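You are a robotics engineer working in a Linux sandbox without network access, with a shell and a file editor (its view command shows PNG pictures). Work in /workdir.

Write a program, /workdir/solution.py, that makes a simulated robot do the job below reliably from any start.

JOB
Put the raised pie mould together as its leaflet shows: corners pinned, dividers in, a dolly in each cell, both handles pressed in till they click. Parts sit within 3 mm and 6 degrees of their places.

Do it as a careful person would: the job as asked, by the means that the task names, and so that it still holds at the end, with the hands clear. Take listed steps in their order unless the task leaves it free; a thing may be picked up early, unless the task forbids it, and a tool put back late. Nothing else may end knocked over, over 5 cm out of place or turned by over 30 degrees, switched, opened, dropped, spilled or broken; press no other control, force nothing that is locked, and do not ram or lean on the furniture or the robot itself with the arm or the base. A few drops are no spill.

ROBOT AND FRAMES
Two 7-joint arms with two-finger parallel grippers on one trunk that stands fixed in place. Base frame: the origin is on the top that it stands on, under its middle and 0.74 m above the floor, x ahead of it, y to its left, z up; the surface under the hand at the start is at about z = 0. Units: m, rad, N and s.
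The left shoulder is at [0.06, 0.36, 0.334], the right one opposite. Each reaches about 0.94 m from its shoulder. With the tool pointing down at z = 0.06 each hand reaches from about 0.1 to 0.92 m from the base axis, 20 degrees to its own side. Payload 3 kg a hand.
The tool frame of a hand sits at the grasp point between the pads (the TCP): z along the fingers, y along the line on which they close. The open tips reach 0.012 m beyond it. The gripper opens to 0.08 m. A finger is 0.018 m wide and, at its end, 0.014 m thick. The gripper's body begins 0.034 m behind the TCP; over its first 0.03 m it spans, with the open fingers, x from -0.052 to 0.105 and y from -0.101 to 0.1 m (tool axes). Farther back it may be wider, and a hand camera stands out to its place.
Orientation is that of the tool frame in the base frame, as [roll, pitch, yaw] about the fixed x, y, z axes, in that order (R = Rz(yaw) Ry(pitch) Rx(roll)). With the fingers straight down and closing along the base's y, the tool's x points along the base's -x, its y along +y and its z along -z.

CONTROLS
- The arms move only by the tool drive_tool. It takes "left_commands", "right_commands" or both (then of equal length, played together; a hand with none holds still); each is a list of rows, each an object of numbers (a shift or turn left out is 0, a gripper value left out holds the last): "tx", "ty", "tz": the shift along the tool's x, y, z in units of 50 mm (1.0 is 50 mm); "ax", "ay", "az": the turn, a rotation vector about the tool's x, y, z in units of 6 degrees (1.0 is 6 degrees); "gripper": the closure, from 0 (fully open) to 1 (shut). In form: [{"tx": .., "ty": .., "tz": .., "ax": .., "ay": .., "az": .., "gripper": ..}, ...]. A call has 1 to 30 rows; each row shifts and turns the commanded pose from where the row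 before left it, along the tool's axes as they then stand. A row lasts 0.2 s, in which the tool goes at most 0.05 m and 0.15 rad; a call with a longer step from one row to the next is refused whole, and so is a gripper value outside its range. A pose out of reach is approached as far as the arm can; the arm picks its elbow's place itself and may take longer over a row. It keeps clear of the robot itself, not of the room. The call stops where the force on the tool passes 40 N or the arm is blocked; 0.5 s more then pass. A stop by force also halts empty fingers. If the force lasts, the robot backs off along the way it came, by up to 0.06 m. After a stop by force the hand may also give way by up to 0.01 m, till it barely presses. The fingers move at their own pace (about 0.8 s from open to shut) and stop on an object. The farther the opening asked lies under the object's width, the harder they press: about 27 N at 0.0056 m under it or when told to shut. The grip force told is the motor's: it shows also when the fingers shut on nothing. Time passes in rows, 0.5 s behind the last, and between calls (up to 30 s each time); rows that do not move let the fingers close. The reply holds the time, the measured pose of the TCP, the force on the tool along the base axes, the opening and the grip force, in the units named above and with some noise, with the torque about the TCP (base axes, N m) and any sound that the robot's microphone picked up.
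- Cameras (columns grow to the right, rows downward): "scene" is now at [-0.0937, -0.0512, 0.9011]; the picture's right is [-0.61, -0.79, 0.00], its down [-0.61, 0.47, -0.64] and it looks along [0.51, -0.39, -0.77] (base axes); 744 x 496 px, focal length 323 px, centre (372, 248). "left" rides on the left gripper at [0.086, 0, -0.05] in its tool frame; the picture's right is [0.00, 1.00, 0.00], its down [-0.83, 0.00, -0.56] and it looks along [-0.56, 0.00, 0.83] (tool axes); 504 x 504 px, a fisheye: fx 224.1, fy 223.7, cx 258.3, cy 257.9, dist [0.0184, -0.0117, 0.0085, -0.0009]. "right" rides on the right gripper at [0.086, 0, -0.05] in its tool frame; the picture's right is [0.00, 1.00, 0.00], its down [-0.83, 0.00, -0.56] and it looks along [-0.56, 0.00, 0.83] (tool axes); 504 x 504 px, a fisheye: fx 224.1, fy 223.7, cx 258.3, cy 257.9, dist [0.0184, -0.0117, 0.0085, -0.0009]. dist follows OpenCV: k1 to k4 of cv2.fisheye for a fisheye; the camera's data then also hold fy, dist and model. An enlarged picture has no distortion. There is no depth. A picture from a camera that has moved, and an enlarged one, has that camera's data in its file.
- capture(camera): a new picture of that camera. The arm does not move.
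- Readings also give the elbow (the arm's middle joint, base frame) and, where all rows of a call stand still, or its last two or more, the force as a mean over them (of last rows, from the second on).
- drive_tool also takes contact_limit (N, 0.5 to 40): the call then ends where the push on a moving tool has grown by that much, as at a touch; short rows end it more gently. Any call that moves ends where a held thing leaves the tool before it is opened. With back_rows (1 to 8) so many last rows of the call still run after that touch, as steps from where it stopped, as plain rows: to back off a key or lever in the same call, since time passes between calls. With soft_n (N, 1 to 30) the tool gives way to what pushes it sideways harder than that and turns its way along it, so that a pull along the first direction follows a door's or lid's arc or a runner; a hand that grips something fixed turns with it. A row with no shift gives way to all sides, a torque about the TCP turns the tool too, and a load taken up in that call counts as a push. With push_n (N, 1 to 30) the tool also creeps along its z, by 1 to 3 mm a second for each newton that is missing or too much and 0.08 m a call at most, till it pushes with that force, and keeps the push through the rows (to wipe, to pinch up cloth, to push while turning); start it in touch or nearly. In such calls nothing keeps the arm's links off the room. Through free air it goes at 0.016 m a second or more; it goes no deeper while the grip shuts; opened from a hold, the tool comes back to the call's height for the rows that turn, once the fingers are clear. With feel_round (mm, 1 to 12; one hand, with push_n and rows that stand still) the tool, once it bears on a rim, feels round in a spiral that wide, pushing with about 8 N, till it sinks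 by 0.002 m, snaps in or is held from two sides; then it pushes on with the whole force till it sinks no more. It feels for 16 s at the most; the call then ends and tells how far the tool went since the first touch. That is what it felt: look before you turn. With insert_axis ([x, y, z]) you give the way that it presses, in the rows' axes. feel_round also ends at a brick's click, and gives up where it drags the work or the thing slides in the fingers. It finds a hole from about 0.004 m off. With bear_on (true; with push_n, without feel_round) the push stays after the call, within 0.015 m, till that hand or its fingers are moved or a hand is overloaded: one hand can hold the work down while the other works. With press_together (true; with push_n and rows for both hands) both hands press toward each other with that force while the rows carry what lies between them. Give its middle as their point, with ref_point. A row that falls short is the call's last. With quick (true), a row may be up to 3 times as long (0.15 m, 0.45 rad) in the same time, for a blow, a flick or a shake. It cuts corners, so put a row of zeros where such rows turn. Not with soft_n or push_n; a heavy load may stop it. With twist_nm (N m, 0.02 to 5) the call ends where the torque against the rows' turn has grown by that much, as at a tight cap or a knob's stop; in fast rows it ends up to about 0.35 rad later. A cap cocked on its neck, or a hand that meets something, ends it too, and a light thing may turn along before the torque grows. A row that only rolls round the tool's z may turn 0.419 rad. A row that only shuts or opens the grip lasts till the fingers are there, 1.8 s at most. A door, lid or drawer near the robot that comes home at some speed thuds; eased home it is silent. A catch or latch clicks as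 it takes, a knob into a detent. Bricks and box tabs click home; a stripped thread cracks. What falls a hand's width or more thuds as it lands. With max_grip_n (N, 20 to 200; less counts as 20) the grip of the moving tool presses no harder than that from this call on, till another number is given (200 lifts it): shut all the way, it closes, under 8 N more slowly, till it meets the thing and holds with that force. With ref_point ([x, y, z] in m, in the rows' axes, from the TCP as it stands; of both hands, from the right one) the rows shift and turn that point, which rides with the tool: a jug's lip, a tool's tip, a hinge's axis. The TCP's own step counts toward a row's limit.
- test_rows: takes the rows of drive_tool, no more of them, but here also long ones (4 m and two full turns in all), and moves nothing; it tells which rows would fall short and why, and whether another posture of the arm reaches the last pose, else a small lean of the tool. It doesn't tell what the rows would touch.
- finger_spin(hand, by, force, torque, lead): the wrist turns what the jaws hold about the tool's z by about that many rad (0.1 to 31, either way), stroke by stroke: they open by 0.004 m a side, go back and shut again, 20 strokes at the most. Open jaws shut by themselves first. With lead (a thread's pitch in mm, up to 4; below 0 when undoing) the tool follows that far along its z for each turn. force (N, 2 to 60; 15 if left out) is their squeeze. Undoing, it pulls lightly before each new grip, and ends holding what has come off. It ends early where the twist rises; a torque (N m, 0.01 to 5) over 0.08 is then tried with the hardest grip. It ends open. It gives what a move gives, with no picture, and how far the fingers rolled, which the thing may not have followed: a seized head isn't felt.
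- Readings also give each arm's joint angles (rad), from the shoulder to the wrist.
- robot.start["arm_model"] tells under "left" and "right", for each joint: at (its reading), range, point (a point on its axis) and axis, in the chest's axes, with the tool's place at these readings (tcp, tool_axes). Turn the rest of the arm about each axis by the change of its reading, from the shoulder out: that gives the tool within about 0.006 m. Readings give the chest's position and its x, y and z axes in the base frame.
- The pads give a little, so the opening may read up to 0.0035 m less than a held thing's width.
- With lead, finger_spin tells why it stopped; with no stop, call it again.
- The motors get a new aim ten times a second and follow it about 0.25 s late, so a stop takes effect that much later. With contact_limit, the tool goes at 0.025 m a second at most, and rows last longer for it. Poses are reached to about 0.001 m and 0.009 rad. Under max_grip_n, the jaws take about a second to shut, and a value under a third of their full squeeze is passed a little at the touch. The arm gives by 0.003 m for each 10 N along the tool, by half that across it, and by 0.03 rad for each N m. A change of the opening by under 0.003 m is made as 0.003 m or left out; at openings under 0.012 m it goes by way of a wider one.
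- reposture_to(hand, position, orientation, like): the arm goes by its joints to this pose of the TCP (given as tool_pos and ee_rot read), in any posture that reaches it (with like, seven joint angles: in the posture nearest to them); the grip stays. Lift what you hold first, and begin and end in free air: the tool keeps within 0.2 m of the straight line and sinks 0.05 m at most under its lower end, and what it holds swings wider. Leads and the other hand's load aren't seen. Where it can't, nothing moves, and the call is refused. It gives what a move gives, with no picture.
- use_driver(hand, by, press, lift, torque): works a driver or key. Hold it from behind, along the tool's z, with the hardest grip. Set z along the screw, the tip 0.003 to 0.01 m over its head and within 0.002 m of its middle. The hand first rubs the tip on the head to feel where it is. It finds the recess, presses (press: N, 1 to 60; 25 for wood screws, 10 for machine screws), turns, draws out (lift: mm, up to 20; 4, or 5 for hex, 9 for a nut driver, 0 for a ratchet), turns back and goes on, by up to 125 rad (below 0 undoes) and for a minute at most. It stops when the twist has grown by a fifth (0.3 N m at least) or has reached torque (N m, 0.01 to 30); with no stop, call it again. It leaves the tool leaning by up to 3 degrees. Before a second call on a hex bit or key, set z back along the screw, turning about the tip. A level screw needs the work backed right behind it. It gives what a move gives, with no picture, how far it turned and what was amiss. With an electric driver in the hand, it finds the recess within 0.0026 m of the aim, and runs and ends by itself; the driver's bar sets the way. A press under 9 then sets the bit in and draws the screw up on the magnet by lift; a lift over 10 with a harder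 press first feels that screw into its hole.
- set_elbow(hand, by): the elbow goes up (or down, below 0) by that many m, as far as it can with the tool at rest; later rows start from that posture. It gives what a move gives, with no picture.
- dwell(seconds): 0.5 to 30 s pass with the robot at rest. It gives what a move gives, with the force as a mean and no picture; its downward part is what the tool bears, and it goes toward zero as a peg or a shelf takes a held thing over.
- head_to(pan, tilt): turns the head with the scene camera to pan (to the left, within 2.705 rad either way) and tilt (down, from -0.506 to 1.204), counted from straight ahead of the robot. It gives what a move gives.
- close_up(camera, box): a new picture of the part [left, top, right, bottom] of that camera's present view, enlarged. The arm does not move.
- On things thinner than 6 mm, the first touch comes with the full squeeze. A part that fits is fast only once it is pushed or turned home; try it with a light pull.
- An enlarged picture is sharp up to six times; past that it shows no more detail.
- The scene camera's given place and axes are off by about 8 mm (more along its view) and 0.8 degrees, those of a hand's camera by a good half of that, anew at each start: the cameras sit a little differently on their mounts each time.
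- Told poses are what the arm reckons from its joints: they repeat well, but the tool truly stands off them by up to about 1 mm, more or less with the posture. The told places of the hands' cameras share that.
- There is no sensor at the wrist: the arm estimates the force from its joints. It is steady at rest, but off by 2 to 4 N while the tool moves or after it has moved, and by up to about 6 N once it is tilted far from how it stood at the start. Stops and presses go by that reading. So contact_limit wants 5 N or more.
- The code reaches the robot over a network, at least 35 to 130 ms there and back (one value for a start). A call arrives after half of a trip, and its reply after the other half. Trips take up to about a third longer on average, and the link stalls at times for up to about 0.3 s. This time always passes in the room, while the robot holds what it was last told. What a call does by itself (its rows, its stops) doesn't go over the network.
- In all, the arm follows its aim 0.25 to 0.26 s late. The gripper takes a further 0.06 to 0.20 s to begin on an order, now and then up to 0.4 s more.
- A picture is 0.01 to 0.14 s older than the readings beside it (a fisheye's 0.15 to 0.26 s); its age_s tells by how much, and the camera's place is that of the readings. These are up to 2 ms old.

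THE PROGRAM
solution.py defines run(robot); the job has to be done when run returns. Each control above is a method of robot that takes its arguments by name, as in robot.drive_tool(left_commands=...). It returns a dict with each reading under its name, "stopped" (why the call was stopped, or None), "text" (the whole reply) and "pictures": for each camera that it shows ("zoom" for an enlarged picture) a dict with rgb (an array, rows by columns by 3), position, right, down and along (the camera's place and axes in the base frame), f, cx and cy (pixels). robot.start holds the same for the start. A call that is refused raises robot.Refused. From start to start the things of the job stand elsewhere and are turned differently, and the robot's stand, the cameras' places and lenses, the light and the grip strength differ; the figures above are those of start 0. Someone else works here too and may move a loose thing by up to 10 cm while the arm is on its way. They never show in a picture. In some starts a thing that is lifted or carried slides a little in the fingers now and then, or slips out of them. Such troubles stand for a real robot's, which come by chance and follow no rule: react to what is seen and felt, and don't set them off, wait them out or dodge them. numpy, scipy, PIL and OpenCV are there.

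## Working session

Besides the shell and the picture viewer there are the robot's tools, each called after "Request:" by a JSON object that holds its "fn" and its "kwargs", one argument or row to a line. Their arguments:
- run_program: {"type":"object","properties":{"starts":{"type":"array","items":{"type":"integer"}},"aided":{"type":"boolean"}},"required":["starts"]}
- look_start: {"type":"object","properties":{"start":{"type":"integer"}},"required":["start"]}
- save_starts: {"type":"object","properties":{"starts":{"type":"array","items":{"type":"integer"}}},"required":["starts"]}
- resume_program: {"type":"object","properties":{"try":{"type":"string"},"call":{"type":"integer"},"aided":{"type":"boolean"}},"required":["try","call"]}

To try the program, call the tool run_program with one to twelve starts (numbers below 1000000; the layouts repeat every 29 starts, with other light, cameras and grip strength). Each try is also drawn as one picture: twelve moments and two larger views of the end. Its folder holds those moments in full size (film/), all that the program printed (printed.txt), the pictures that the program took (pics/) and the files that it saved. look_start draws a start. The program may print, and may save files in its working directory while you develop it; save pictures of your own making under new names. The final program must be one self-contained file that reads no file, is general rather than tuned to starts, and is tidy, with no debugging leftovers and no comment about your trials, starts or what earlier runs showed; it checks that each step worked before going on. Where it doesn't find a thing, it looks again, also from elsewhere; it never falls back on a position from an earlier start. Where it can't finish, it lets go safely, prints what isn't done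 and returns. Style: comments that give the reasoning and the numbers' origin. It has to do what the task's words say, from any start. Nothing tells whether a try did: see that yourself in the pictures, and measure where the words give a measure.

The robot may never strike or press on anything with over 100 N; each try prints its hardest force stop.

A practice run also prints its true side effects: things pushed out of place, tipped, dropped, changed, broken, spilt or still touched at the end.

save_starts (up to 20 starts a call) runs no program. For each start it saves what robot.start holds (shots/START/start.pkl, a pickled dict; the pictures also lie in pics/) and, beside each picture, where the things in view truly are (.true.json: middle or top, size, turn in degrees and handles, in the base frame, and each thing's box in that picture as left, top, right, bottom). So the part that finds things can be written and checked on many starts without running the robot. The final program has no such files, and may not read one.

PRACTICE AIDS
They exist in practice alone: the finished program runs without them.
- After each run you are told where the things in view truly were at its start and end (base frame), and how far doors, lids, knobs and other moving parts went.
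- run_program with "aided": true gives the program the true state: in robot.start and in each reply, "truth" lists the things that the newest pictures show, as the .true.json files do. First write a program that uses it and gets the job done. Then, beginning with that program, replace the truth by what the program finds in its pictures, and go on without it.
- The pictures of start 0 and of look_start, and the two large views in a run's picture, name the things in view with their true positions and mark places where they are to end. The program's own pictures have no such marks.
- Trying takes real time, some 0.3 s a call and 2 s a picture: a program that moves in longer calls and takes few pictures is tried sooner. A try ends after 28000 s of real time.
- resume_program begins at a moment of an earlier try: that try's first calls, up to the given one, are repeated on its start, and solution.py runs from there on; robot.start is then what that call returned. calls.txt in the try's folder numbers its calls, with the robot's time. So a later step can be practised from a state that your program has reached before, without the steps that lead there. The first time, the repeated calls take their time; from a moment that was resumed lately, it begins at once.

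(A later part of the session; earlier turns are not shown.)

```bash
cd /workdir && cat src/f_arm.py src/h_robot.py
```

```text
# ------------------------------------------------------------------- arm's geometry
# The right arm of robot.start["arm_model"], as Denavit-Hartenberg rows (a, d, sin alpha).

FOOT = flat(0.06, -0.36, 0.001)
ROWS = ((0, 0.333, 0), (0, 0, -1), (0, 0.316, 1), (0.0825, 0, 1),
        (-0.0825, 0.384, -1), (0, 0, 1), (0.088, 0, 1))
TOOL = flat(z=0.207)
SIGN, ZERO = np.array([1, 1, 1, -1, 1, -1, 1]), np.array([0, 0, 0, 0, 0, PI, PI])
LOW = np.array([-2.862, -1.727, -2.862, 0.105, -2.862, -0.575, -3.647])
HIGH = np.array([2.862, 1.727, 2.862, 3.036, 2.862, 3.124, 2.076])
JOINT_ROOM = 0.03
REST = np.array([0, -0.5, 0, 1.85, 0, 1.8, 0])  # hand 0.6 m up, above the other arm's work

# Its outline as chains of balls: (joint frame, radius, from, to, how many), in mm.
LIMBS = ((0, 75, (-80, 35, 30), (-80, -35, 30), 2), (0, 76, (0, 0, 20), (0, 0, 50), 2),
         (0, 64, (0, 0, 90), (0, 0, 120), 2),
         (1, 60, (0, 0, -180), (0, 0, -150), 2), (1, 60, (0, 0, -120), (0, -80, 0), 5),
         (2, 60, (0, 0, -40), (0, 0, 40), 3), (2, 60, (0, 0, 80), (0, -120, 0), 5),
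         (2, 60, (0, -170, 0), (0, -170, 0), 1), (3, 60, (0, 0, -90), (82, 55, 0), 4),
         (4, 60, (0, 0, 0), (0, 0, 0), 1), (4, 60, (0, 0, 55), (-82, 80, 0), 4),
         (5, 58, (0, 0, -260), (0, 35, -180), 3), (5, 42, (0, 75, -140), (0, 90, -50), 4),
         (5, 55, (0, 75, 0), (0, 10, 0), 3), (6, 52, (44, 0, 0), (44, 0, 0), 1),
         (7, 50, (0, 0, -20), (0, 0, 85), 4))
BALL_FRAME = np.concatenate([[frame] * n for frame, _, _, _, n in LIMBS])
BALL_RADIUS = np.concatenate([[radius] * n for _, radius, _, _, n in LIMBS]) * MM
BALL_MIDDLE = np.concatenate([np.linspace(a, b, n) for _, _, a, b, n in LIMBS]) * MM


def link(i, angle):
    a, d, sin_alpha = ROWS[i]
    c, s = np.cos(angle), np.sin(angle)
    T = np.tile(flat(z=d), np.shape(angle) + (1, 1))
    T[..., 0, 0], T[..., 0, 1], T[..., 1, 0], T[..., 1, 1] = c, -s, s, c
    return pose((a, 0, 0), (sin_alpha * PI / 2, 0, 0)) @ T


def joint_room(q):
    return np.minimum(q - LOW, HIGH - q).min(-1)


class Linkage:
    """Kinematics of one arm; the left one is the mirror image of the right."""

    def __init__(self, name):
        self.name = name
        self.side = np.array([1, 1 if name == "right" else -1, 1])
        self.mirror = np.outer([*self.side, 1], [*self.side, 1])
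        self.q, self.gap, self.other = REST, 0.08, None
        self.shunned = []  # postures in which the arm did not do as it was told

    def chain(self, q):
        """Frames of the foot, the seven joints and the tool, for one posture or many."""
        angle = np.asarray(q) * SIGN + ZERO
        frames = [np.tile(FOOT, angle.shape[:-1] + (1, 1))]
        for i in range(7):
            frames.append(frames[-1] @ link(i, angle[..., i]))
        return np.stack(frames + [frames[-1] @ TOOL], -3) * self.mirror

    def beside(self, q, gap):
        """A stand-in for this arm, for whom the other one has another posture and opening."""
        arm, other = copy.copy(self), copy.copy(self.other)
        arm.other, other.q, other.gap = other, q, gap
        return arm

    def balls(self, frames):
        at = frames[..., BALL_FRAME, :, :]
        return (at[..., :3, :3] @ (BALL_MIDDLE * self.side)[..., None])[..., 0] + at[..., :3, 3]

    def postures(self, T, count=130):
        """Postures that put the tool at T: closed form for each of many angles of joint 7."""
        T = T * self.mirror
        t7 = np.tile(np.linspace(LOW[6], HIGH[6], count) + PI, 4)
        wrist_over, shoulder = np.repeat([0, 0, 1, 1], count), np.repeat([1, -1, 1, -1], count)
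        R6 = T[:3, :3] @ link(6, t7)[:, :3, :3].swapaxes(1, 2)
        wrist = (T @ inv(TOOL))[:3, 3] - ROWS[6][0] * R6[:, :, 0]
        v = np.einsum("nij,ni->nj", R6, raised(FOOT, ROWS[0][1])[:3, 3] - wrist)
        upper, crank, fore = ROWS[2][1], ROWS[3][0], ROWS[4][1]
        l1, l2 = np.hypot(upper, crank), np.hypot(fore, crank)
        with np.errstate(invalid="ignore"):  # out of reach gives NaN, which fails the last test
            t4 = np.arccos((l1 ** 2 + l2 ** 2 - norm(v) ** 2) / (2 * l1 * l2))
            t4 -= PI + np.arctan2(crank, upper) + np.arctan2(crank, fore)
            a = crank - crank * np.cos(t4) - upper * np.sin(t4)
            b = crank * np.sin(t4) - upper * np.cos(t4) - fore
            t5 = np.arcsin(v[:, 2] / a)
            t5 = np.where(wrist_over, PI - t5, t5)
            t6 = np.arctan2(b, a * np.cos(t5)) - np.arctan2(v[:, 1], v[:, 0])
            R3 = R6 @ (link(3, t4) @ link(4, t5) @ link(5, t6))[:, :3, :3].swapaxes(1, 2)
            t2 = shoulder * np.arccos(np.clip(R3[:, 2, 2], -1, 1))
            t1 = np.arctan2(shoulder * R3[:, 1, 2], shoulder * R3[:, 0, 2])
            t3 = np.arctan2(shoulder * R3[:, 2, 1], -shoulder * R3[:, 2, 0])
            q = (np.stack([t1, t2, t3, t4, t5, t6, t7], 1) - ZERO) * SIGN
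            q = wrap(q - (LOW + HIGH) / 2) + (LOW + HIGH) / 2
            return q[joint_room(q) > JOINT_ROOM]

    def follow(self, q, T):
        """Postures after a short straight move to T by least joint motion, as drive_tool goes.

        Near a singular posture the steps do not settle; the joints' ends then stand for "none".
        """
        for _ in range(3):
            F = self.chain(q) * self.mirror
            axes, tool, goal = F[:, 1:8, :3, 2] * SIGN[:, None], F[:, 8], T * self.mirror
            J = np.concatenate([np.cross(axes, tool[:, None, :3, 3] - F[:, 1:8, :3, 3]), axes], 2)
            turn = np.cross(tool[:, :3, :3], goal[None, :3, :3], axis=1).sum(2) / 2
            miss = np.concatenate([goal[:3, 3] - tool[:, :3, 3], turn], 1)[..., None]
            step = (J @ np.linalg.solve(J.swapaxes(1, 2) @ J + 1e-6 * np.eye(6), miss))[..., 0]
            q = q + step
        return np.where(norm(step)[:, None] < 0.03, q, HIGH)


# ------------------------------------------------------------------------ free room

class Boxes:
    """Boxes with their middles, axes and half sizes."""

    def __init__(self, middle, axes, half):
        self.middle, self.axes, self.half = middle, axes, half

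    @staticmethod
    def of(items):
        rows = [(apply(T, (low + high) / 2), T[:3, :3], (high - low) / 2)
                for shape, T in items for low, high in shape.boxes]
        return Boxes(*map(np.array, zip(*rows)))

    def to_points(self, points):
        """Distance from each point to the nearest box."""
        local = points @ np.hstack(self.axes) - (self.middle[:, None] @ self.axes).ravel()
        beyond = np.maximum(abs(local) - self.half.ravel(), 0) ** 2
        return np.sqrt((beyond[..., 0::3] + beyond[..., 1::3] + beyond[..., 2::3]).min(-1))

    def lowest(self, poses):
        """Height of the lowest corner, for each pose of these boxes."""
        up = poses[:, 2, :3]
        reach = (abs(up @ self.axes) * self.half[:, None]).sum(2)
        return (self.middle @ up.T - reach).min(0) + poses[:, 2, 3]

    def to_boxes(self, other, poses, enough=0.04):
        """For each pose of the other boxes, a lower bound on their distance from these."""
        middle = other.middle @ poses[:, :3, :3].swapaxes(1, 2) + poses[:, None, :3, 3]
        local = middle @ np.hstack(self.axes) - (self.middle[:, None] @ self.axes).ravel()
        local = local.reshape(*middle.shape[:2], -1, 3)
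        rough = norm(np.maximum(abs(local) - self.half, 0)) - norm(other.half)[:, None]
        n, i, j = np.nonzero(rough < enough)
        R = self.axes[j].swapaxes(1, 2) @ poses[n, :3, :3] @ other.axes[i]
        d, mine, theirs = local[n, i, j], self.half[j], other.half[i]
        gap_a = abs(d) - mine - (abs(R) @ theirs[..., None])[..., 0]
        gap_b = abs(d[:, None] @ R)[:, 0] - theirs - (mine[:, None] @ abs(R))[:, 0]
        out = np.full(len(poses), enough)
        np.minimum.at(out, n, np.maximum(norm(np.maximum(gap_a, 0)), norm(np.maximum(gap_b, 0))))
        return out


def hand_shapes(gap, tool=np.eye(4)):
    fingers = [(FINGER, tool @ flat(yaw=k * PI) @ flat(y=gap / 2)) for k in (0, 1)]
    return fingers + [(PALM, tool), (CAMERA, tool)]


@functools.cache
def hand_boxes(gap):
    return Boxes.of(hand_shapes(gap))


class Room:
    """How much free room an arm has among the things, with an opening and perhaps a load."""

    def __init__(self, scene, arm, gap, without=None, load=None):
        self.arm = arm
        fixed = Shape()
        fixed.block((-2000, 2000), (-2000, scene.side / MM - 15), (0, 2000))  # side wall
        fixed.block((scene.back / MM, 2000), (-2000, 2000), (0, 2000))        # back wall
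        fixed.block((-2000, -400), (-2000, 2000), (0, 2000))                  # behind, unseen
        fixed.block((100, 700), (scene.left / MM, 900), (0, 50))              # the other kit
        resting = arm.other.chain(arm.other.q)
        self.other = arm.other.balls(resting)
        large = [(fixed, np.eye(4)), (MAST, np.eye(4))] + hand_shapes(arm.other.gap, resting[8])
        small = [(TABLE, np.eye(4))]
        for thing in scene.present():
            if thing.shape is LEAFLET:
                large += thing.bulk()
            elif without is None or without not in (thing, thing.holder):
                small += thing.bulk()
        self.large, self.small = Boxes.of(large), Boxes.of(small)
        self.hand = Boxes.of(hand_shapes(gap) + ([load] if load else []))
        self.body = Boxes.of(hand_shapes(gap)[2:])

    def for_hand(self, tools):
        """Room round the hand; less is counted near the large things, which are known roughly."""
        return np.minimum(self.large.to_boxes(self.hand, tools, 0.044) - 0.004,
                          self.small.to_boxes(self.hand, tools))

    def for_arm(self, frames):
        """Room between the arm and the things, the other arm, itself and its own hand."""
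        balls, r = self.arm.balls(frames), BALL_RADIUS
        trunk, moving = BALL_FRAME <= 2, BALL_FRAME > 0
        wrist, before_wrist = slice(-12, None), slice(0, -9)
        room = (self.large.to_points(balls[:, moving]) - r[moving]).min(1)
        n, k = np.nonzero((balls[..., 2] - r < 0.15) & ~trunk)
        np.minimum.at(room, n, self.small.to_points(balls[n, k]) - r[k])
        itself = norm(balls[:, wrist, None] - balls[:, None, trunk]) - r[trunk] - r[wrist, None]
        other = cdist(balls[:, ~trunk].reshape(-1, 3), self.other) - r
        other = other.min(1).reshape(len(balls), -1) - r[~trunk]
        both = np.concatenate([balls[:, before_wrist], self.other + 0 * balls], 1)
        both = (both - frames[:, 8, None, :3, 3]) @ frames[:, 8, :3, :3]
        # The drive stops by itself where palm or camera come within 35 mm of the robot.
        hand = np.minimum(self.hand.to_points(both), self.body.to_points(both) - 0.024)
        hand = hand - np.r_[r[before_wrist], r]
        return np.min([room, itself.min((1, 2)), other.min(1), hand.min(1)], 0)

# ----------------------------------------------------------------------- arm's drive

def told_camera(picture):
    T = pose(picture["position"])
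    u, _, v = np.linalg.svd(np.stack([picture[k] for k in ("right", "down", "along")], 1))
    T[:3, :3] = u @ v
    return T


class Arm(Linkage):
    """One arm with its gripper and its camera."""

    def __init__(self, robot, name):
        super().__init__(name)
        self.robot, self.clicked, self.stop = robot, False, ""
        self.read(robot.start)
        self.aim = self.tool  # rows count from the pose last commanded, not from the one reached
        self.over = None      # the pose from which the hand last came down
        self.lens = View(robot.start["pictures"][name], None)
        self.told_mount = inv(self.tool) @ told_camera(self.lens.data)
        self.mount, self.calibrated = self.told_mount, False

    @property
    def pose(self):
        """Lets the hand be the holder of a thing."""
        return self.tool

    def read(self, reply):
        position, angles, self.q, self.gap, self.force = (
            np.array(reply[f"{self.name}_{key}"], float)
            for key in ("tool_pos", "ee_rot", "joint angles", "finger_gap", "wrist_force"))
        self.tool = pose(position, Rotation.from_euler("xyz", angles).as_rotvec())
        self.clicked |= bool(re.search("heard:.*(snap|click)", reply["text"]))
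        note('HEARD', re.search("heard:.*", reply["text"])[0], reply['time']) if 'heard:' in reply['text'] else 0
        _state['time'] = reply['time']  #dev

    def call(self, control, aim, **arguments):
        """Make one move; True unless something stopped it."""
        reply = control(**arguments)
        self.read(reply)
        self.other.gap = reply[f"{self.other.name}_finger_gap"]
        note('   stop at', (inv(aim) @ self.tool)[:3, 3] * 1000) if aim is not None and 'blocked' in (reply['stopped'] or '') else 0
        self.aim = self.tool if reply["stopped"] else aim
        self.stop = reply["stopped"] or ""
        note('FEEL', re.sub('(left|right)_.*|chest.*|head.*', '', reply['text']).replace('\n', ' '), self.force) if 'push_n' in arguments else 0
        note('STOP', reply['stopped'][:150], self.force, self.gap) if reply['stopped'] and 'as was asked' not in reply['stopped'] else 0
        return not reply["stopped"]

    def drive(self, rows, aim, **options):
        return self.call(self.robot.drive_tool, aim, **{f"{self.name}_commands": rows}, **options)

    def line(self, *poses, step=0.02, tries=3, **options):
        """Go straight from pose to pose, by at most step metres a row; True unless stopped."""
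        rows = []
        for before, T in zip((self.aim, *poses), poses):
            change = inv(before) @ T
            shift, turn = change[:3, 3], turn_of(change)
            count = min(int(max(norm(shift) / step, norm(turn) / 0.1)) + 1, 30 // len(poses))
            for i in range(count):
                axes = pose(turn=turn * i / count)[:3, :3]
                row = np.r_[shift @ axes / 0.05, turn / np.radians(6)] / count
                rows.append(dict(zip(("tx", "ty", "tz", "ax", "ay", "az"), row.tolist())))
        if self.drive(rows, poses[-1], **options):
            return True
        # Joints that stick in a slow move count as blocked.  Go on unless a limb is named:
        # what the hand meets is felt as a force.
        stalled = re.search(r"blocked(;| \(hand on)", self.stop) and norm(self.force) < 5
        if stalled and "contact_limit" in options and tries > 1:
            return self.line(poses[-1], step=step, tries=tries - 1, **options)
        return False

    def feel_in(self, force):
        """Press straight down and feel round by 3 mm for an opening; True if the tool sank in."""
        before = self.tool
        stopped = not self.drive([{"tz": 0.0}] * 2, None, push_n=force, feel_round=3,
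                                 insert_axis=(-self.tool[2, :3]).tolist())
        self.aim = self.tool
        if not stopped:  # only a stop makes the commanded pose known again
            self.line(raised(self.aim, -0.012), step=0.002, contact_limit=6)
        return before[2, 3] - self.tool[2, 3] > 0.002

    def open_to(self, gap):
        self.drive([{"gripper": float(np.clip(1 - gap / 0.08, 0, 1))}], self.aim)

    def go(self, q, splits=3):
        """Go to a posture by the joints; False if the arm chose another one for that pose.

        A move that swings too wide or too low for one call is halved.  So is a long one, in
        which another posture than the one asked for could take the arm anywhere, and one that
        the robot refuses, as it does where the way leads through a singular posture.
        """
        frames = self.chain(np.linspace(self.q, q, 9))
        T, way = frames[-1, 8], frames[:, 8, :3, 3]
        swing = norm(way - np.linspace(way[0], way[-1], 9)).max()
        sag = way[[0, -1], 2].min() - way[:, 2].min()
        free = None
        if swing < 0.17 and sag < 0.035 and norm(q - self.q) < 2.5:  # allowed: 0.2 and 0.05 m
            with contextlib.suppress(self.robot.Refused):
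                angles = Rotation.from_matrix(T[:3, :3]).as_euler("xyz")
                free = self.call(self.robot.reposture_to, T, hand=self.name, like=q.tolist(),
                                 position=T[:3, 3].tolist(), orientation=angles.tolist())
            note('refused', self.q, q) if free is None else 0
        if free is None and splits:
            return self.go((self.q + q) / 2, splits - 1) and self.go(q, splits - 1)
        if free is None:  # so short a piece is as good as straight
            free = self.line(T)
        if "left the tool" in self.stop:
            raise Trouble("a part has slipped out of the fingers")
        if not free:
            self.shunned.append(q)
            raise Trouble("the arm was stopped on its way")
        off = norm(self.balls(self.chain(self.q)) - self.balls(frames[-1])).max()
        note('off posture', self.q - q, off) if off > .015 else 0
        return off < 0.03

    def look(self, at=None):
        """A picture of the hand camera: all of it, or enlarged round the given points."""
        if at is None:
            picture = self.robot.capture(camera=self.name)["pictures"][self.name]
        else:
            uv = self.lens.pixels(apply(inv(self.tool @ self.mount), at))
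            # The palm fills the picture from row 430 down.
            low, high = np.clip(uv.min(0) - 15, 40, 350), np.clip(uv.max(0) + 15, 120, (464, 425))
            if max(high - low) > 330:  # an enlargement that wide is coarser than the fisheye
                return self.look()
            reply = self.robot.close_up(camera=self.name, box=np.r_[low, high].round().tolist())
            picture = reply["pictures"]["zoom"]
        camera = told_camera(picture) @ inv(self.told_mount) @ self.mount
        return View(picture, camera, hand_shapes(self.gap, inv(self.mount))[:3]
                    + hand_shapes(self.other.gap, inv(camera) @ self.other.tool))

    def calibrate(self):
        """Find where the camera truly sits from its pictures of the hand; True if that worked."""
        views = []
        for gap in (0.08, 0.04):
            self.open_to(gap)
            views.append((self.look(), draw_hand_edges(self.gap)))
        fingers = apply(self.tool, np.array([(0, -0.03, 0.02), (0, 0.03, -0.03)]))
        views.append((self.look(fingers), views[-1][1]))
        mount = self.told_mount
        for spread in ((5, 5, 8, 8, 8, 8), (1, 1, 2, 8, 8, 8)):  # the task's figures: mm, mrad
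            fit = Fit([(view, edges, lambda x: inv(mount @ moved(x)), []) for view, edges in views],
                      np.array(spread) * 0.001)
            mount = mount @ moved(fit.x)
            note('calibrate', (fit.x * 1000).round(1), fit.support)
        if fit.support > SURE:
            self.mount, self.calibrated = mount, True
        return self.calibrated
```

```bash
cd /workdir && cat src/a_head.py src/d_view.py; cat tools/build.py; ls -t exp | head -30; ls tools; cat runs/067_start246/pics/325_zoom.json
```

```text
"""Put the raised pie mould together in the order of its leaflet.

The hand camera finds and measures every thing by fitting its drawn edges to the
pictures.  A small planner picks a grasp and an arm posture for each part, because the
kit lies close to the arm's own foot and to a wall.  Lengths are in metres, except in
the drawings of the parts, which are in millimetres.
"""
import collections
import contextlib
import copy
import functools
import itertools
import re

import cv2
import numpy as np
from scipy.linalg import eigvalsh
from scipy.ndimage import gaussian_filter, map_coordinates, maximum_filter1d
from scipy.spatial import ConvexHull
from scipy.spatial.distance import cdist
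from scipy.spatial.transform import Rotation

MM = 0.001
PI = np.pi
X, Y, Z = np.eye(3)
RNG = np.random.default_rng(0)


class Trouble(Exception):
    """A step did not work; the text says what was seen or felt."""


# ----------------------------------------------------------------------------- poses

def pose(shift=(0, 0, 0), turn=(0, 0, 0)):
    """4 x 4 pose from a shift and a rotation vector."""
    T = np.eye(4)
    T[:3, :3] = cv2.Rodrigues(np.array(turn, float))[0]
    T[:3, 3] = shift
    return T


def flat(x=0.0, y=0.0, z=0.0, yaw=0.0):
    return pose((x, y, z), (0, 0, yaw))


def moved(x):
    return pose(x[:3], x[3:6])


def inv(T):
    out = np.eye(4)
    out[:3, :3] = T[:3, :3].T
    out[:3, 3] = -T[:3, :3].T @ T[:3, 3]
    return out


def apply(T, points):
    return points @ T[:3, :3].T + T[:3, 3]


def raised(T, by):
    return flat(z=by) @ T


def turn_of(T):
    return Rotation.from_matrix(T[:3, :3]).as_rotvec()


def yaw_of(T):
    return np.arctan2(T[1, 0], T[0, 0])


def tilt_of(T):
    return np.arccos(np.clip(T[2, 2], -1, 1))


def upright(T, height=0.0):
    """The pose without its tilt; the point at that height on its axis stays put."""
    return flat(*(T @ flat(z=height))[:3, 3], yaw_of(T)) @ flat(z=-height)


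def on_table(T):
    return flat(*T[:2, 3], 0, yaw_of(T))


def norm(v):
    return np.sqrt((np.asarray(v) ** 2).sum(-1))


def unit(v):
    return v / np.maximum(norm(v), 1e-12)[..., None]


def apart(A, B):
    return norm(A[:3, 3] - B[:3, 3])


def wrap(angle, period=2 * PI):
    return (angle + period / 2) % period - period / 2


def hand_down(yaw, lean=0.0):
    """Tool pointing down with its camera side heading to yaw; lean > 0 lifts the camera."""
    return flat(yaw=yaw) @ pose(turn=(PI, 0, 0)) @ pose(turn=(0, lean, 0))


# -------------------------------------------------------------------------- pictures

class View:
    """One picture, the pose of its camera and the (shape, pose) pairs of the hand in it."""

    def __init__(self, picture, camera, hand=()):
        self.data, self.camera, self.hand = picture, camera, list(hand)
        self.rgb = np.asarray(picture["rgb"])
        # Ratios of brightness do not depend on the light; the 12 keeps grain in the dark low.
        self.log = np.log(self.rgb.astype(np.float32) + 12)
        self.fisheye = picture.get("model") == "fisheye"

    def pixels(self, P):
        """Pixel places of points given in the camera's frame."""
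        d = self.data
        if self.fisheye:
            r = np.hypot(P[..., 0], P[..., 1]) + 1e-12
            angle = np.arctan2(r, P[..., 2])
            scale = angle * np.polyval([*d["dist"][::-1], 1], np.minimum(angle, 1.6) ** 2) / r
        else:
            scale = 1 / np.maximum(P[..., 2], 1e-6)
        centre = [d["cx"] - 0.5, d["cy"] - 0.5]  # arrays count from a pixel's middle
        return P[..., :2] * scale[..., None] * [d["f"], d.get("fy", d["f"])] + centre

    def grey(self):
        """Most of a view from high above is grey table: its median tells light and colour cast."""
        return np.median(self.log[40:300, 100:400], (0, 1))

    def shows(self, uv, rim=4):
        size = np.array(self.rgb.shape[1::-1])
        inside = np.all((uv > rim) & (uv < size - 1 - rim), -1)
        if self.fisheye:  # the lens draws a disc of 254 px radius
            inside &= norm(uv - [self.data["cx"], self.data["cy"]]) < 252 - rim
        return inside


def seen_edges(view, shape, T, screens):
    """Edge points of a shape (T: shape to camera) that the view shows, 3 px or more apart."""
    eye = inv(T)[:3, 3]
    points = shape.edges_from(eye)
    uv = view.pixels(apply(T, points))
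    run = view.pixels(apply(T, points + shape.along * Shape.STEP * MM)) - uv
    length = np.minimum(norm(run), 3) * view.shows(uv)
    keep = np.flatnonzero(np.diff(np.floor(np.cumsum(length) / 3), prepend=0))
    keep = keep[~shape.hides(eye, points[keep], -0.1 * MM)]
    for screen, S in screens:
        keep = keep[~screen.hides(inv(S)[:3, 3], apply(inv(S) @ T, points[keep]), 0.7 * MM)]
    return points[keep], uv[keep], unit(run[keep])


def edge_strength(view, uv, run, reach, taps):
    """Contrast across the drawn edges, from -reach to +reach pixels off them."""
    pitch = reach / (taps // 2)
    blur = max(0.6, 0.6 * float(np.median(pitch)))
    image = cv2.GaussianBlur(view.log, (0, 0), blur)
    steps = (np.arange(taps + 2) - taps // 2 - 1) * pitch[:, None]
    across = uv[:, None] + steps[..., None] * (run[:, None, ::-1] * [-1, 1])
    profile = 0
    for side in (-1.5, 0, 1.5):
        at = (across + side * run[:, None]).astype(np.float32)
        profile = profile + cv2.remap(image, at, None, cv2.INTER_CUBIC,
                                      borderMode=cv2.BORDER_REPLICATE) / 3
    slope = norm(profile[:, 2:] - profile[:, :-2]) / (2 * pitch[:, None])
    return slope * np.hypot(blur, 0.8)


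class Fit:
    """Fits numbers x (0 = as expected) so that drawn edges fall on edges in the pictures.

    Each sight is (view, shape, place, screens): place(x) is the shape's pose in the camera's
    frame, screens are the (shape, pose) pairs that may hide it.  spread says how far each
    number may be off.  support is the share of the drawn edges that were found, in the
    direction where it is least: a thing that has slid along its long edges keeps those.
    """

    TAPS = 41
    FAINT = 0.035  # contrast at which an edge counts half; grain and wood stay below it

    def __init__(self, sights, spread):
        self.sights = sights
        self.spread = np.array(spread, float)
        self.x = np.zeros(len(spread))
        self.support, self.doubt, self.evidence, self.count = 0.0, 0.0, 0.0, 0
        width = 1.0
        while width > 0.02 and self.search(width) > 6:
            width *= 0.4
        for _ in range(3):
            self.settle()

    def gather(self, width):
        """Per edge point: pixels moved per unit of x, reach in pixels, contrasts, direction."""
        out = []
        for view, shape, place, screens in self.sights:
            points, uv, run = seen_edges(view, shape, place(self.x), screens)
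            if len(points):
                normal = run[:, ::-1] * [-1, 1]
                J = np.stack([((view.pixels(apply(place(self.x + d), points)) - uv) * normal).sum(1)
                              for d in 1e-6 * np.eye(len(self.x))], 1) / 1e-6
                reach = np.clip(2.5 * width * norm(J * self.spread), 5, 150)
                out.append((J, reach, edge_strength(view, uv, run, reach, self.TAPS), run))
        return [np.concatenate(column) for column in zip(*out)] if out else None

    def search(self, width):
        """Try many x at once and take the best; returns the reach in pixels that it had."""
        data = self.gather(width)
        if data is None:
            return 0
        # The few edges across a thin plate get as much say as the many along it.
        run = data[3]
        say = np.cumsum((run @ np.linalg.inv(run.T @ run + 8 * np.eye(2)) * run).sum(1))
        chosen = np.searchsorted(say, np.linspace(0, say[-1], 400))
        J, reach, contrast, _ = (a[chosen] for a in data)
        half = self.TAPS // 2
        crest = contrast / (maximum_filter1d(contrast, 5, axis=1) + 1e-9)
        merit = crest ** 2 * contrast ** 2 / (contrast ** 2 + (2 * self.FAINT) ** 2)
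        merit[:, [0, -1]] = merit.mean(1, keepdims=True)
        best, cloud = np.zeros((1, len(self.x))), width * self.spread
        for count in (3000, 1500, 700, 400):
            tries = best[RNG.integers(len(best), size=count)]
            tries = np.vstack([best, tries + RNG.normal(size=tries.shape) * cloud])
            tap = np.clip(np.rint(tries @ (J.T * half / reach)).astype(int) + half, 0, 2 * half)
            score = merit[np.arange(len(J)), tap].mean(1)
            score -= 0.003 * (((self.x + tries) / self.spread) ** 2).sum(1)
            best, cloud = tries[np.argsort(-score)[:24]], cloud * 0.4
        self.x = self.x + best[0]
        return np.percentile(reach, 75)

    def settle(self):
        """Least squares on the nearest crests of contrast, to a fraction of a pixel."""
        data = self.gather(0)
        if data is None:
            return
        J, reach, contrast, run = data
        left, mid, right = contrast[:, :-2], contrast[:, 1:-1], contrast[:, 2:]
        merit = ((mid > left) & (mid >= right)) * mid ** 2 / (mid ** 2 + self.FAINT ** 2)
        tap = np.arange(1, self.TAPS - 1) - self.TAPS // 2
        tap = tap + np.clip((right - left) / np.maximum(2 * (2 * mid - left - right), 1e-9), -1, 1)
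        where = tap * reach[:, None] / (self.TAPS // 2)
        rows, step = np.arange(len(J)), 0 * self.x
        prior = 3 / self.spread ** 2  # neighbours on an edge err alike: three count as one
        for gate in (2.0, 1.5, 1.0, 1.0):
            off = where - (J @ step)[:, None]
            near = merit * np.exp(-0.5 * (off / gate) ** 2)
            pick = near.argmax(1)
            weight = near[rows, pick]
            H = (J.T * weight) @ J + np.diag(prior)
            step = np.linalg.solve(H, (J.T * weight) @ where[rows, pick] - prior * self.x)
        self.x = self.x + step
        found = (merit * mid)[rows, pick] / (contrast.max(1) + 1e-9)
        found *= np.exp(-0.5 * (off[rows, pick] / 0.7) ** 2)
        drawn = run.T @ run + np.eye(2)
        self.support = eigvalsh((run.T * found) @ run, drawn)[0]
        self.doubt = eigvalsh((run.T * (1 - found)) @ run, drawn)[1]
        self.evidence, self.count = (found - 0.3).sum(), len(J)  # chance finds 0.3 of the edges
"""build.py dev|final [extra.py]: concatenates src/*.py into solution.py"""
import sys,glob,re
mode=sys.argv[1]
s=''.join(open(f).read().strip('\n')+'\n\n\n' for f in sorted(glob.glob('/workdir/src/*.py'))).rstrip('\n')+'\n'
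if mode=='final':
    s='\n'.join(l for l in s.split('\n') if not re.match(r'\s*(note|keep)\(',l) and not l.endswith('#dev'))
else:
    s+='\n\n'+open('/workdir/tools/devhooks.py').read()
    for f in sys.argv[2:]: s+='\n\n'+open(f).read()
compile(s,'solution.py','exec')
open('/workdir/solution.py','w').write(s)
off067.py
do7.py
do6.py
do5.py
x12.py
do4.py
do3.py
do2.py
do1.py
off064.py
x11.py
w9.py
w8.py
w7.py
w6.py
w5.py
w4.py
mc32.py
w3.py
w2.py
w1.py
z8.py
z7.py
z6.py
z5.py
z4.py
z3.py
z2.py
z1.py
y7.py
bs.py
build.py
case.py
dev.py
devhooks.py
dr.sh
ed.py
ev.sh
layouts.py
lg.sh
mo.py
mock.py
mont.py
mv.py
ortho.py
plot.py
rect.py
resume.py
rl.sh
shots.py
st.py
state.py
sv.py
{"position": [0.4294, -0.184, 0.218], "right": [-0.825, -0.5011, 0.2614], "down": [0.502, -0.4375, 0.746], "along": [-0.2594, 0.7468, 0.6124], "f": 470.0, "cx": 334.4, "cy": -1.0, "age_s": 0.246}
```

```bash
cd /workdir && cat tools/devhooks.py tools/dev.py tools/resume.py tools/state.py; cat tools/dr.sh tools/lg.sh; grep -n "PINCHES" -A22 src/c_parts.py | head -60; grep -n "def draw_divider" -A14 src/c_parts.py; grep -ln "see_hold" exp/*.py tools/*.py
```

```text
import pickle,time,traceback
np.set_printoptions(precision=3,suppress=True,linewidth=250)
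_log=[];_shots=[];_state={}
def note(*a):
    with open('log.txt','a') as f: print('[%d]'%len(_shots),*a,file=f)
def keep(arm,view):
    sc=_state.get('scene')
    _shots.append(dict(data={k:v for k,v in view.data.items() if k!='rgb'},png=cv2.imencode('.png',view.rgb)[1],camera=view.camera,mount=arm.mount,told_mount=arm.told_mount,gap=arm.gap,q=arm.q,tool=arm.tool,
        flags=[(t.lost,t.astray,t.home) for t in sc.things] if sc else [],lq=arm.other.q,hand=arm.name,things=[(t.name,t.pose,t.holder.name if t.holder else None) for t in sc.things] if sc else [],room=(sc.side,getattr(sc,'back',None),getattr(sc,'left',None)) if sc else None))
def hook(*a): pass
def save():
    for k in range(0,min(len(_shots),360),60): pickle.dump(_shots[k:k+60],open('shots%s.pkl'%(k//60 or ''),'wb'))
if 'run' in globals():
    _run=run
    def run(robot):
        t=time.process_time()
        try: _run(robot)
        except Exception: print(traceback.format_exc()[-150:]);note(traceback.format_exc())
        note('cpu',time.process_time()-t);save()
if 'Arm' in globals():
    _call=Arm.call
    def _logged(self,control,aim,**k):
        q0,t0,c0=self.q,_state.get('time',0),time.process_time()
        try: return _call(self,control,aim,**k)
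        finally:
            if 'like' in k:
                with open('moves.txt','a') as f: print(len(_shots),self.name,'%.2f %.2f %.2f'%(t0,_state['time']-t0,c0-_state.get('cpu',0)),*np.r_[q0,k['like'],self.q].round(3),file=f)
            _state['cpu']=time.process_time()
    Arm.call=_logged
    _look=Arm.look
    def _kept(self,at=None):
        v=_look(self,at)
        if not getattr(v,'_kept',0): v._kept=1;keep(self,v)
        return v
    Arm.look=_kept
import pickle,sys,time
import glob
note=print
for f in sorted(glob.glob('/workdir/src/*.py')): exec(compile(open(f).read(),f,'exec'))
np.set_printoptions(precision=3,suppress=True,linewidth=200)
def told(p):
    T=np.eye(4);R=np.stack([p['right'],p['down'],p['along']],1);u,_,v=np.linalg.svd(R);T[:3,:3]=u@v;T[:3,3]=p['position'];return T
def tool(r,h):
    T=np.eye(4);T[:3,:3]=Rotation.from_euler('xyz',r[h+'_ee_rot']).as_matrix();T[:3,3]=r[h+'_tool_pos'];return T
def six(x): return pose(x[:3],x[3:6])
def draw(view,items,sc=2,txt=''):
    im=cv2.resize((255*(view.rgb/255.)**.75).astype(np.uint8),None,fx=sc,fy=sc,interpolation=cv2.INTER_CUBIC)
    for k,(shape,T,scr) in enumerate(items):
        for u in seen_edges(view,shape,T,scr)[1]:
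            x,y=np.rint((u+.5)*sc-.5).astype(int); im[y,x]=[(0,255,0),(255,0,255),(0,255,255),(255,255,0)][k%4]
    cv2.putText(im,txt,(3,14),0,.45,(255,255,0))
    return im
def sheet(ims,cols,f='/workdir/view/a.png'):
    h=max(i.shape[0] for i in ims);w=max(i.shape[1] for i in ims)
    ims=[np.pad(i,((0,h-i.shape[0]),(0,w-i.shape[1]),(0,0))) for i in ims]
    while len(ims)%cols: ims.append(ims[0]*0)
    cv2.imwrite(f,np.vstack([np.hstack(ims[i:i+cols]) for i in range(0,len(ims),cols)])[...,::-1])
def dimfit(make,dims,sig,sights,spread,x0=None,its=(4,3,2,1.5,1,1)):
    "sights: (view, place(x), screens); joint fit of dims (dict, mm) and x"
    keys=list(sig);x=np.zeros(len(spread)) if x0 is None else x0.copy();d0=dict(dims);dims=dict(dims)
    for gate in its:
        sh=make(**dims);alt=[make(**{**dims,k:dims[k]+1e-4}) for k in keys];A=[];r=[];w=[]
        for view,place,scr in sights:
            T=place(x);eye=inv(T)[:3,3];con=lambda s:s.points+s.radius[:,None]*unit(np.cross(s.along,s.points-eye))
            P,uv,run=seen_edges(view,sh,T,scr)
            if not len(P): continue
            from scipy.spatial import cKDTree
            idx=cKDTree(con(sh)).query(P)[1];n=run[:,::-1]*[-1,1]
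            J=[((view.pixels(apply(place(x+d),P))-uv)*n).sum(1)/1e-6 for d in 1e-6*np.eye(len(x))]+[((view.pixels(apply(T,con(s)[idx]))-uv)*n).sum(1)/1e-4 if len(s.points)==len(sh.points) else 0*idx for s in alt]
            c=edge_strength(view,uv,run,np.full(len(P),10.),81);l,m,rr=c[:,:-2],c[:,1:-1],c[:,2:]
            wh=(np.arange(1,80)-40+np.clip((rr-l)/np.maximum(2*(2*m-l-rr),1e-9),-1,1))/4
            near=((m>l)&(m>=rr))*m*m/(m*m+.035**2)*np.exp(-.5*(wh/gate)**2);k=near.argmax(1);i=np.arange(len(P))
            A.append(np.stack(J,1));r.append(wh[i,k]);w.append(near[i,k])
        A,r,w=map(np.concatenate,(A,r,w));pr=np.r_[spread,[sig[k] for k in keys]]**-2.
        H=(A.T*w)@A+np.diag(pr);s=np.linalg.solve(H,(A.T*w)@r-pr*np.r_[x,[dims[k]-d0[k] for k in keys]])
        x+=s[:len(x)]
        for k,v in zip(keys,s[len(x):]): dims[k]+=v
    print('support %.2f rms %.2f'%(w.mean(),np.sqrt((w*r*r).sum()/w.sum())),' '.join('%s=%.2f(%.2f)'%(k,dims[k],e) for k,e in zip(keys,np.sqrt(np.diag(np.linalg.inv(H)))[len(x):])))
    return dims,x
sys.path.insert(0,'/workdir/tools')
from plot import truth
def tpose(t): return flat(*t['centre'][:2],t['foot_top_z'][0],np.radians(t['yaw']))
def calview(p,run):
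    M,Mn=pickle.load(open('/workdir/exp/mount.pkl','rb'))[run,p['hand']];return View(p,told(p)@inv(Mn)@M)
keep=lambda *a:None
SH={'leaflet':LEAFLET,'base':BASE,'rack':RACK,'block':BLOCK,'tray':TRAY,**{k.name:k.shape for k in ORDER}};KD={k.name:k for k in ORDER}
def shots(run):
    d=sorted(glob.glob(f'/workdir/runs/*{run}/shots.pkl'))[-1][:-4]
    return [s for f in sorted(glob.glob(d+'*.pkl')) for s in pickle.load(open(f,'rb'))]
def sview(s):
    return View({**s['data'],'rgb':cv2.imdecode(s['png'],1)},s['camera'],[(sh,inv(s['mount'])@T) for sh,T in hand_shapes(s['gap'])[:3]])
def sscene(s):
    sc=Scene();sc.things=[Thing(n,SH[n],T,None,KD.get(n)) for n,T,h in s['things']]
    for t,(n,T,h) in zip(sc.things,s['things']):
        t.held=h=='right'
        if h and h not in('left','right'): t.put(T,next(o for o in sc.things if o.name==h))
    for t,f in zip(sc.things,s.get('flags',[])): t.lost,t.astray,t.home=f
    if s['room']: sc.side,sc.back,sc.left=s['room']
    return sc
def overlay(v,sc,scale=1.5,txt=''):
    it=[(t.shape,inv(v.camera)@t.pose) for t in sc.things]
    return draw(v,[(*a,v.hand+[b for b in it if b is not a]) for a in it],scale,txt)
def state(run,i,S={}):
    "scene and arms of a shot"
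    if run not in S: S[run]=shots(run)
    s=S[run][i];sc=sscene(s)
    sc.base,sc.rack,sc.block=(next(t for t in sc.things if t.name==n) for n in('base','rack','block'))
    a,b=Linkage('right'),Linkage('left');a.other,b.other=b,a
    (a.q,b.q)=(s['q'],s['lq']) if s['hand']=='right' else (s['lq'],s['q'])
    for m in a,b: m.pose=m.chain(m.q)[8]
    for t,(n,T,h) in zip(sc.things,s['things']):
        if h in('left','right'): t.put(T,a if h=='right' else b)
    sc.first_views=[sview(x) for x in S[run][3:8] if not x['things']]
    return sc,a,S[run]
import json
_init=Job.__init__
def _restored(job,robot):
    if robot.start['time']<1: return _init(job,robot)
    C=json.load(open('/workdir/cases.json'));key=min(C,key=lambda k:abs(C[k][0]-robot.start['time'])*.001+norm(np.array(C[k][1])-robot.start['right_joint angles']))
    run,shot,*name=key.split(':');S=[s for f in sorted(__import__('glob').glob(f'/workdir/runs/{run}/shots*.pkl')) for s in pickle.load(open(f,'rb'))];s=S[int(shot)];note('CASE',key,robot.start['time'],C[key][0])
    for c in ('right','left'): robot.start.setdefault('pictures',{}).update(robot.capture(camera=c)['pictures'])
    _init(job,robot);sc=job.scene;job.arm.mount=s['mount'];job.arm.calibrated=True
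    job.unseen=[] if any(n=='tray' for n,T,h in s['things']) else [(Thing('tray',TRAY),[])]
    sc.side,sc.back,sc.left=s['room'];KD={k.name:k for k in ORDER};H=dict(base=sc.base,rack=sc.rack,block=sc.block,tray=Thing('tray',TRAY),right=job.arm,left=job.arm.other)
    for n,T,h in s['things']:
        t=H.get(n) or Thing(n,KD[n].shape if n in KD else LEAFLET,kind=KD.get(n));t.put(T,None);sc.things.append(t)
    for t,(n,T,h) in zip(sc.things,s['things']):
        if h: t.put(T,H[h]);t.home=t.clicked=h=='base'
        if h in('left','right'): t.taken=t.local;t.width=round(float(H[h].gap)+.0004,3)
    for t,f in zip(sc.things,s.get('flags',[])): t.lost,t.astray,t.home=f
    if name: sc.lose(max((t for t in sc.things if t.name==name[0] and not t.holder),key=lambda t:t.pose[2,3]))
    for x in S[:8]:
        if x['data'].get('model')=='fisheye' and abs(x['tool'][2,3]-.34)<.01 and x['gap']<.05 and not x['things']:
            sc.first_views.append(View({**x['data'],'rgb':cv2.imdecode(x['png'],1)},x['camera']));_shots.append(x)
Job.__init__=_restored
# state.py RUN SHOT > file: code that restores a Job from a shot (for resume experiments)
exec(open('/workdir/tools/dev.py').read())
s=shots(sys.argv[1])[int(sys.argv[2])]
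print('STATE=',repr(dict(mount=s['mount'].tolist(),room=tuple(map(float,s['room'])),things=[(n,T.round(6).tolist(),h) for n,T,h in s['things']])))
print('''
def restored(robot):
    for c in ('right','left'): robot.start.setdefault('pictures',{}).update(robot.capture(camera=c)['pictures'])
    job=Job(robot);sc=job.scene;job.unseen=[];job.arm.mount=np.array(STATE['mount']);job.arm.calibrated=True
    sc.side,sc.back,sc.left=STATE['room'];KD={k.name:k for k in ORDER};H=dict(base=sc.base,rack=sc.rack,block=sc.block,right=job.arm)
    for n,T,h in STATE['things']:
        t=H.get(n) or Thing(n,KD[n].shape if n in KD else LEAFLET,kind=KD.get(n));t.put(np.array(T),None);sc.things.append(t)
    for t,(n,T,h) in zip(sc.things,STATE['things']):
        if h: t.put(np.array(T),H[h]);t.home=t.clicked=h=='base'
    return job
''')
for d in runs/$1_*; do echo "== $d"; grep -E "DROP|TROUBLE|GAVE|SEEK|NUDGE|Error|cpu" $d/log.txt | grep -v "slipped out" | sed -E 's/([0-9]\.[0-9]{2})[0-9]{4,}/\1/g; s/ +/ /g' | grep -vE "SEEK.* (0 0|0\.[012][0-9]* [0-9.]*)$|not to be seen" | cut -c1-${2:-100} | head -${3:-14}; done
#!/bin/bash
# lg.sh RUN from to
f=$(ls -d /workdir/runs/*$1 | tail -1)/log.txt
grep -v "score\|route\|leaflet" $f | awk -v a=$2 -v b=$3 '{n=substr($1,2)+0} n>=a&&n<=b' | sed 's/  */ /g' | cut -c1-${4:-150}
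250:PINCHES = {
251-    SHORT: [((0, 0), (48, 62), X, 48), ((0, 14), (34, 34), Z, 68),
252-            ((36, 38), (22, 22), Z, 28), ((0, 14), (50, 58), Y, 4), ((0, 8), (12, 18), Y, 4)],
253-    LONG: [((0, 54), (34, 34), Z, 68), ((72, 78), (38, 38), Z, 60), ((94, 96), (52, 53), Z, 31),
254-           ((0, 66), (48, 56), Y, 4), ((60, 66), (18, 24), Y, 4)],
255-    PIN: [((0, 0), (72, 77), None, 14), ((0, 0), (12, 54), None, 5), ((7, 7), (75, 75), Z, 16)],
256-    DIVIDER: [((0, 0), (8, 50), X, 59), ((27, 30), (28, 28), Z, 56), ((0, 4), (60, 68), Y, 3),
257-              ((0, 18), (11, 45), Y, 3)],
258-    DOLLY: [((0, 0), (75, 79), None, 27), ((0, 0), (9, 42), Y, 44), ((0, 0), (9, 42), X, 44)],
259-    HANDLE: [((0, 0), (14, 32), X, 48), ((0, 8), (19, 19), Z, 38), ((0, 20), (14, 32), Y, 16)],
260-}
261-
262-# Least and most of a part's (brightness, red over blue), as logarithms of ratios to the grey
263-# table's.  The walls' steel is bluish (-0.1), wood (0.4), copper and brass are warm.
264-BLUISH, BLACK, WARM = ((-9, -9), (0.5, -0.02)), ((-9, -9), (-0.3, 0)), ((-9, 0.2), (9, 9))
265-COLOURS = {SHORT: BLUISH, LONG: BLUISH, HANDLE: BLACK, PIN: WARM, DIVIDER: WARM, DOLLY: WARM}
266-
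267-# The slots and holes of the two wooden holders in which the kit stands.
268-IN_RACK = ([(LONG, in_mm(0, y, 10)) for y in (30, 90)]
269-           + [(SHORT, in_mm(x, -30, 10)) for x in (-56, 56)]
270-           + [(DIVIDER, in_mm(x, -90, 9)) for x in (-56, 56)])
271-IN_BLOCK = ([(PIN, in_mm(x, y, 6)) for x in (-22.4, 22.4) for y in (-2, 43)]
272-            + [(HANDLE, in_mm(x, -47, 24)) for x in (-41, 41)])
69:def draw_divider():
70-    s = Shape()
71-    outline = [(27.9, 0), (29.5, 1.6), (29.5, 56), (16, 56), (12.9, 78)]
72-    s.plate(outline, 2.9)
73-    s.slab(outline[:3], 2.9)
74-    s.slab(outline[3:], 2.9)
75-    return s
76-
77-
78-def draw_pin():
79-    s = Shape()
80-    s.turned(0, [(1.0, 0), (2.5, 2), (2.5, 67)])
81-    s.turned(0, [(7, 67), (7, 81), (5, 83)])
82-    return s
83-
exp/mc.py
```

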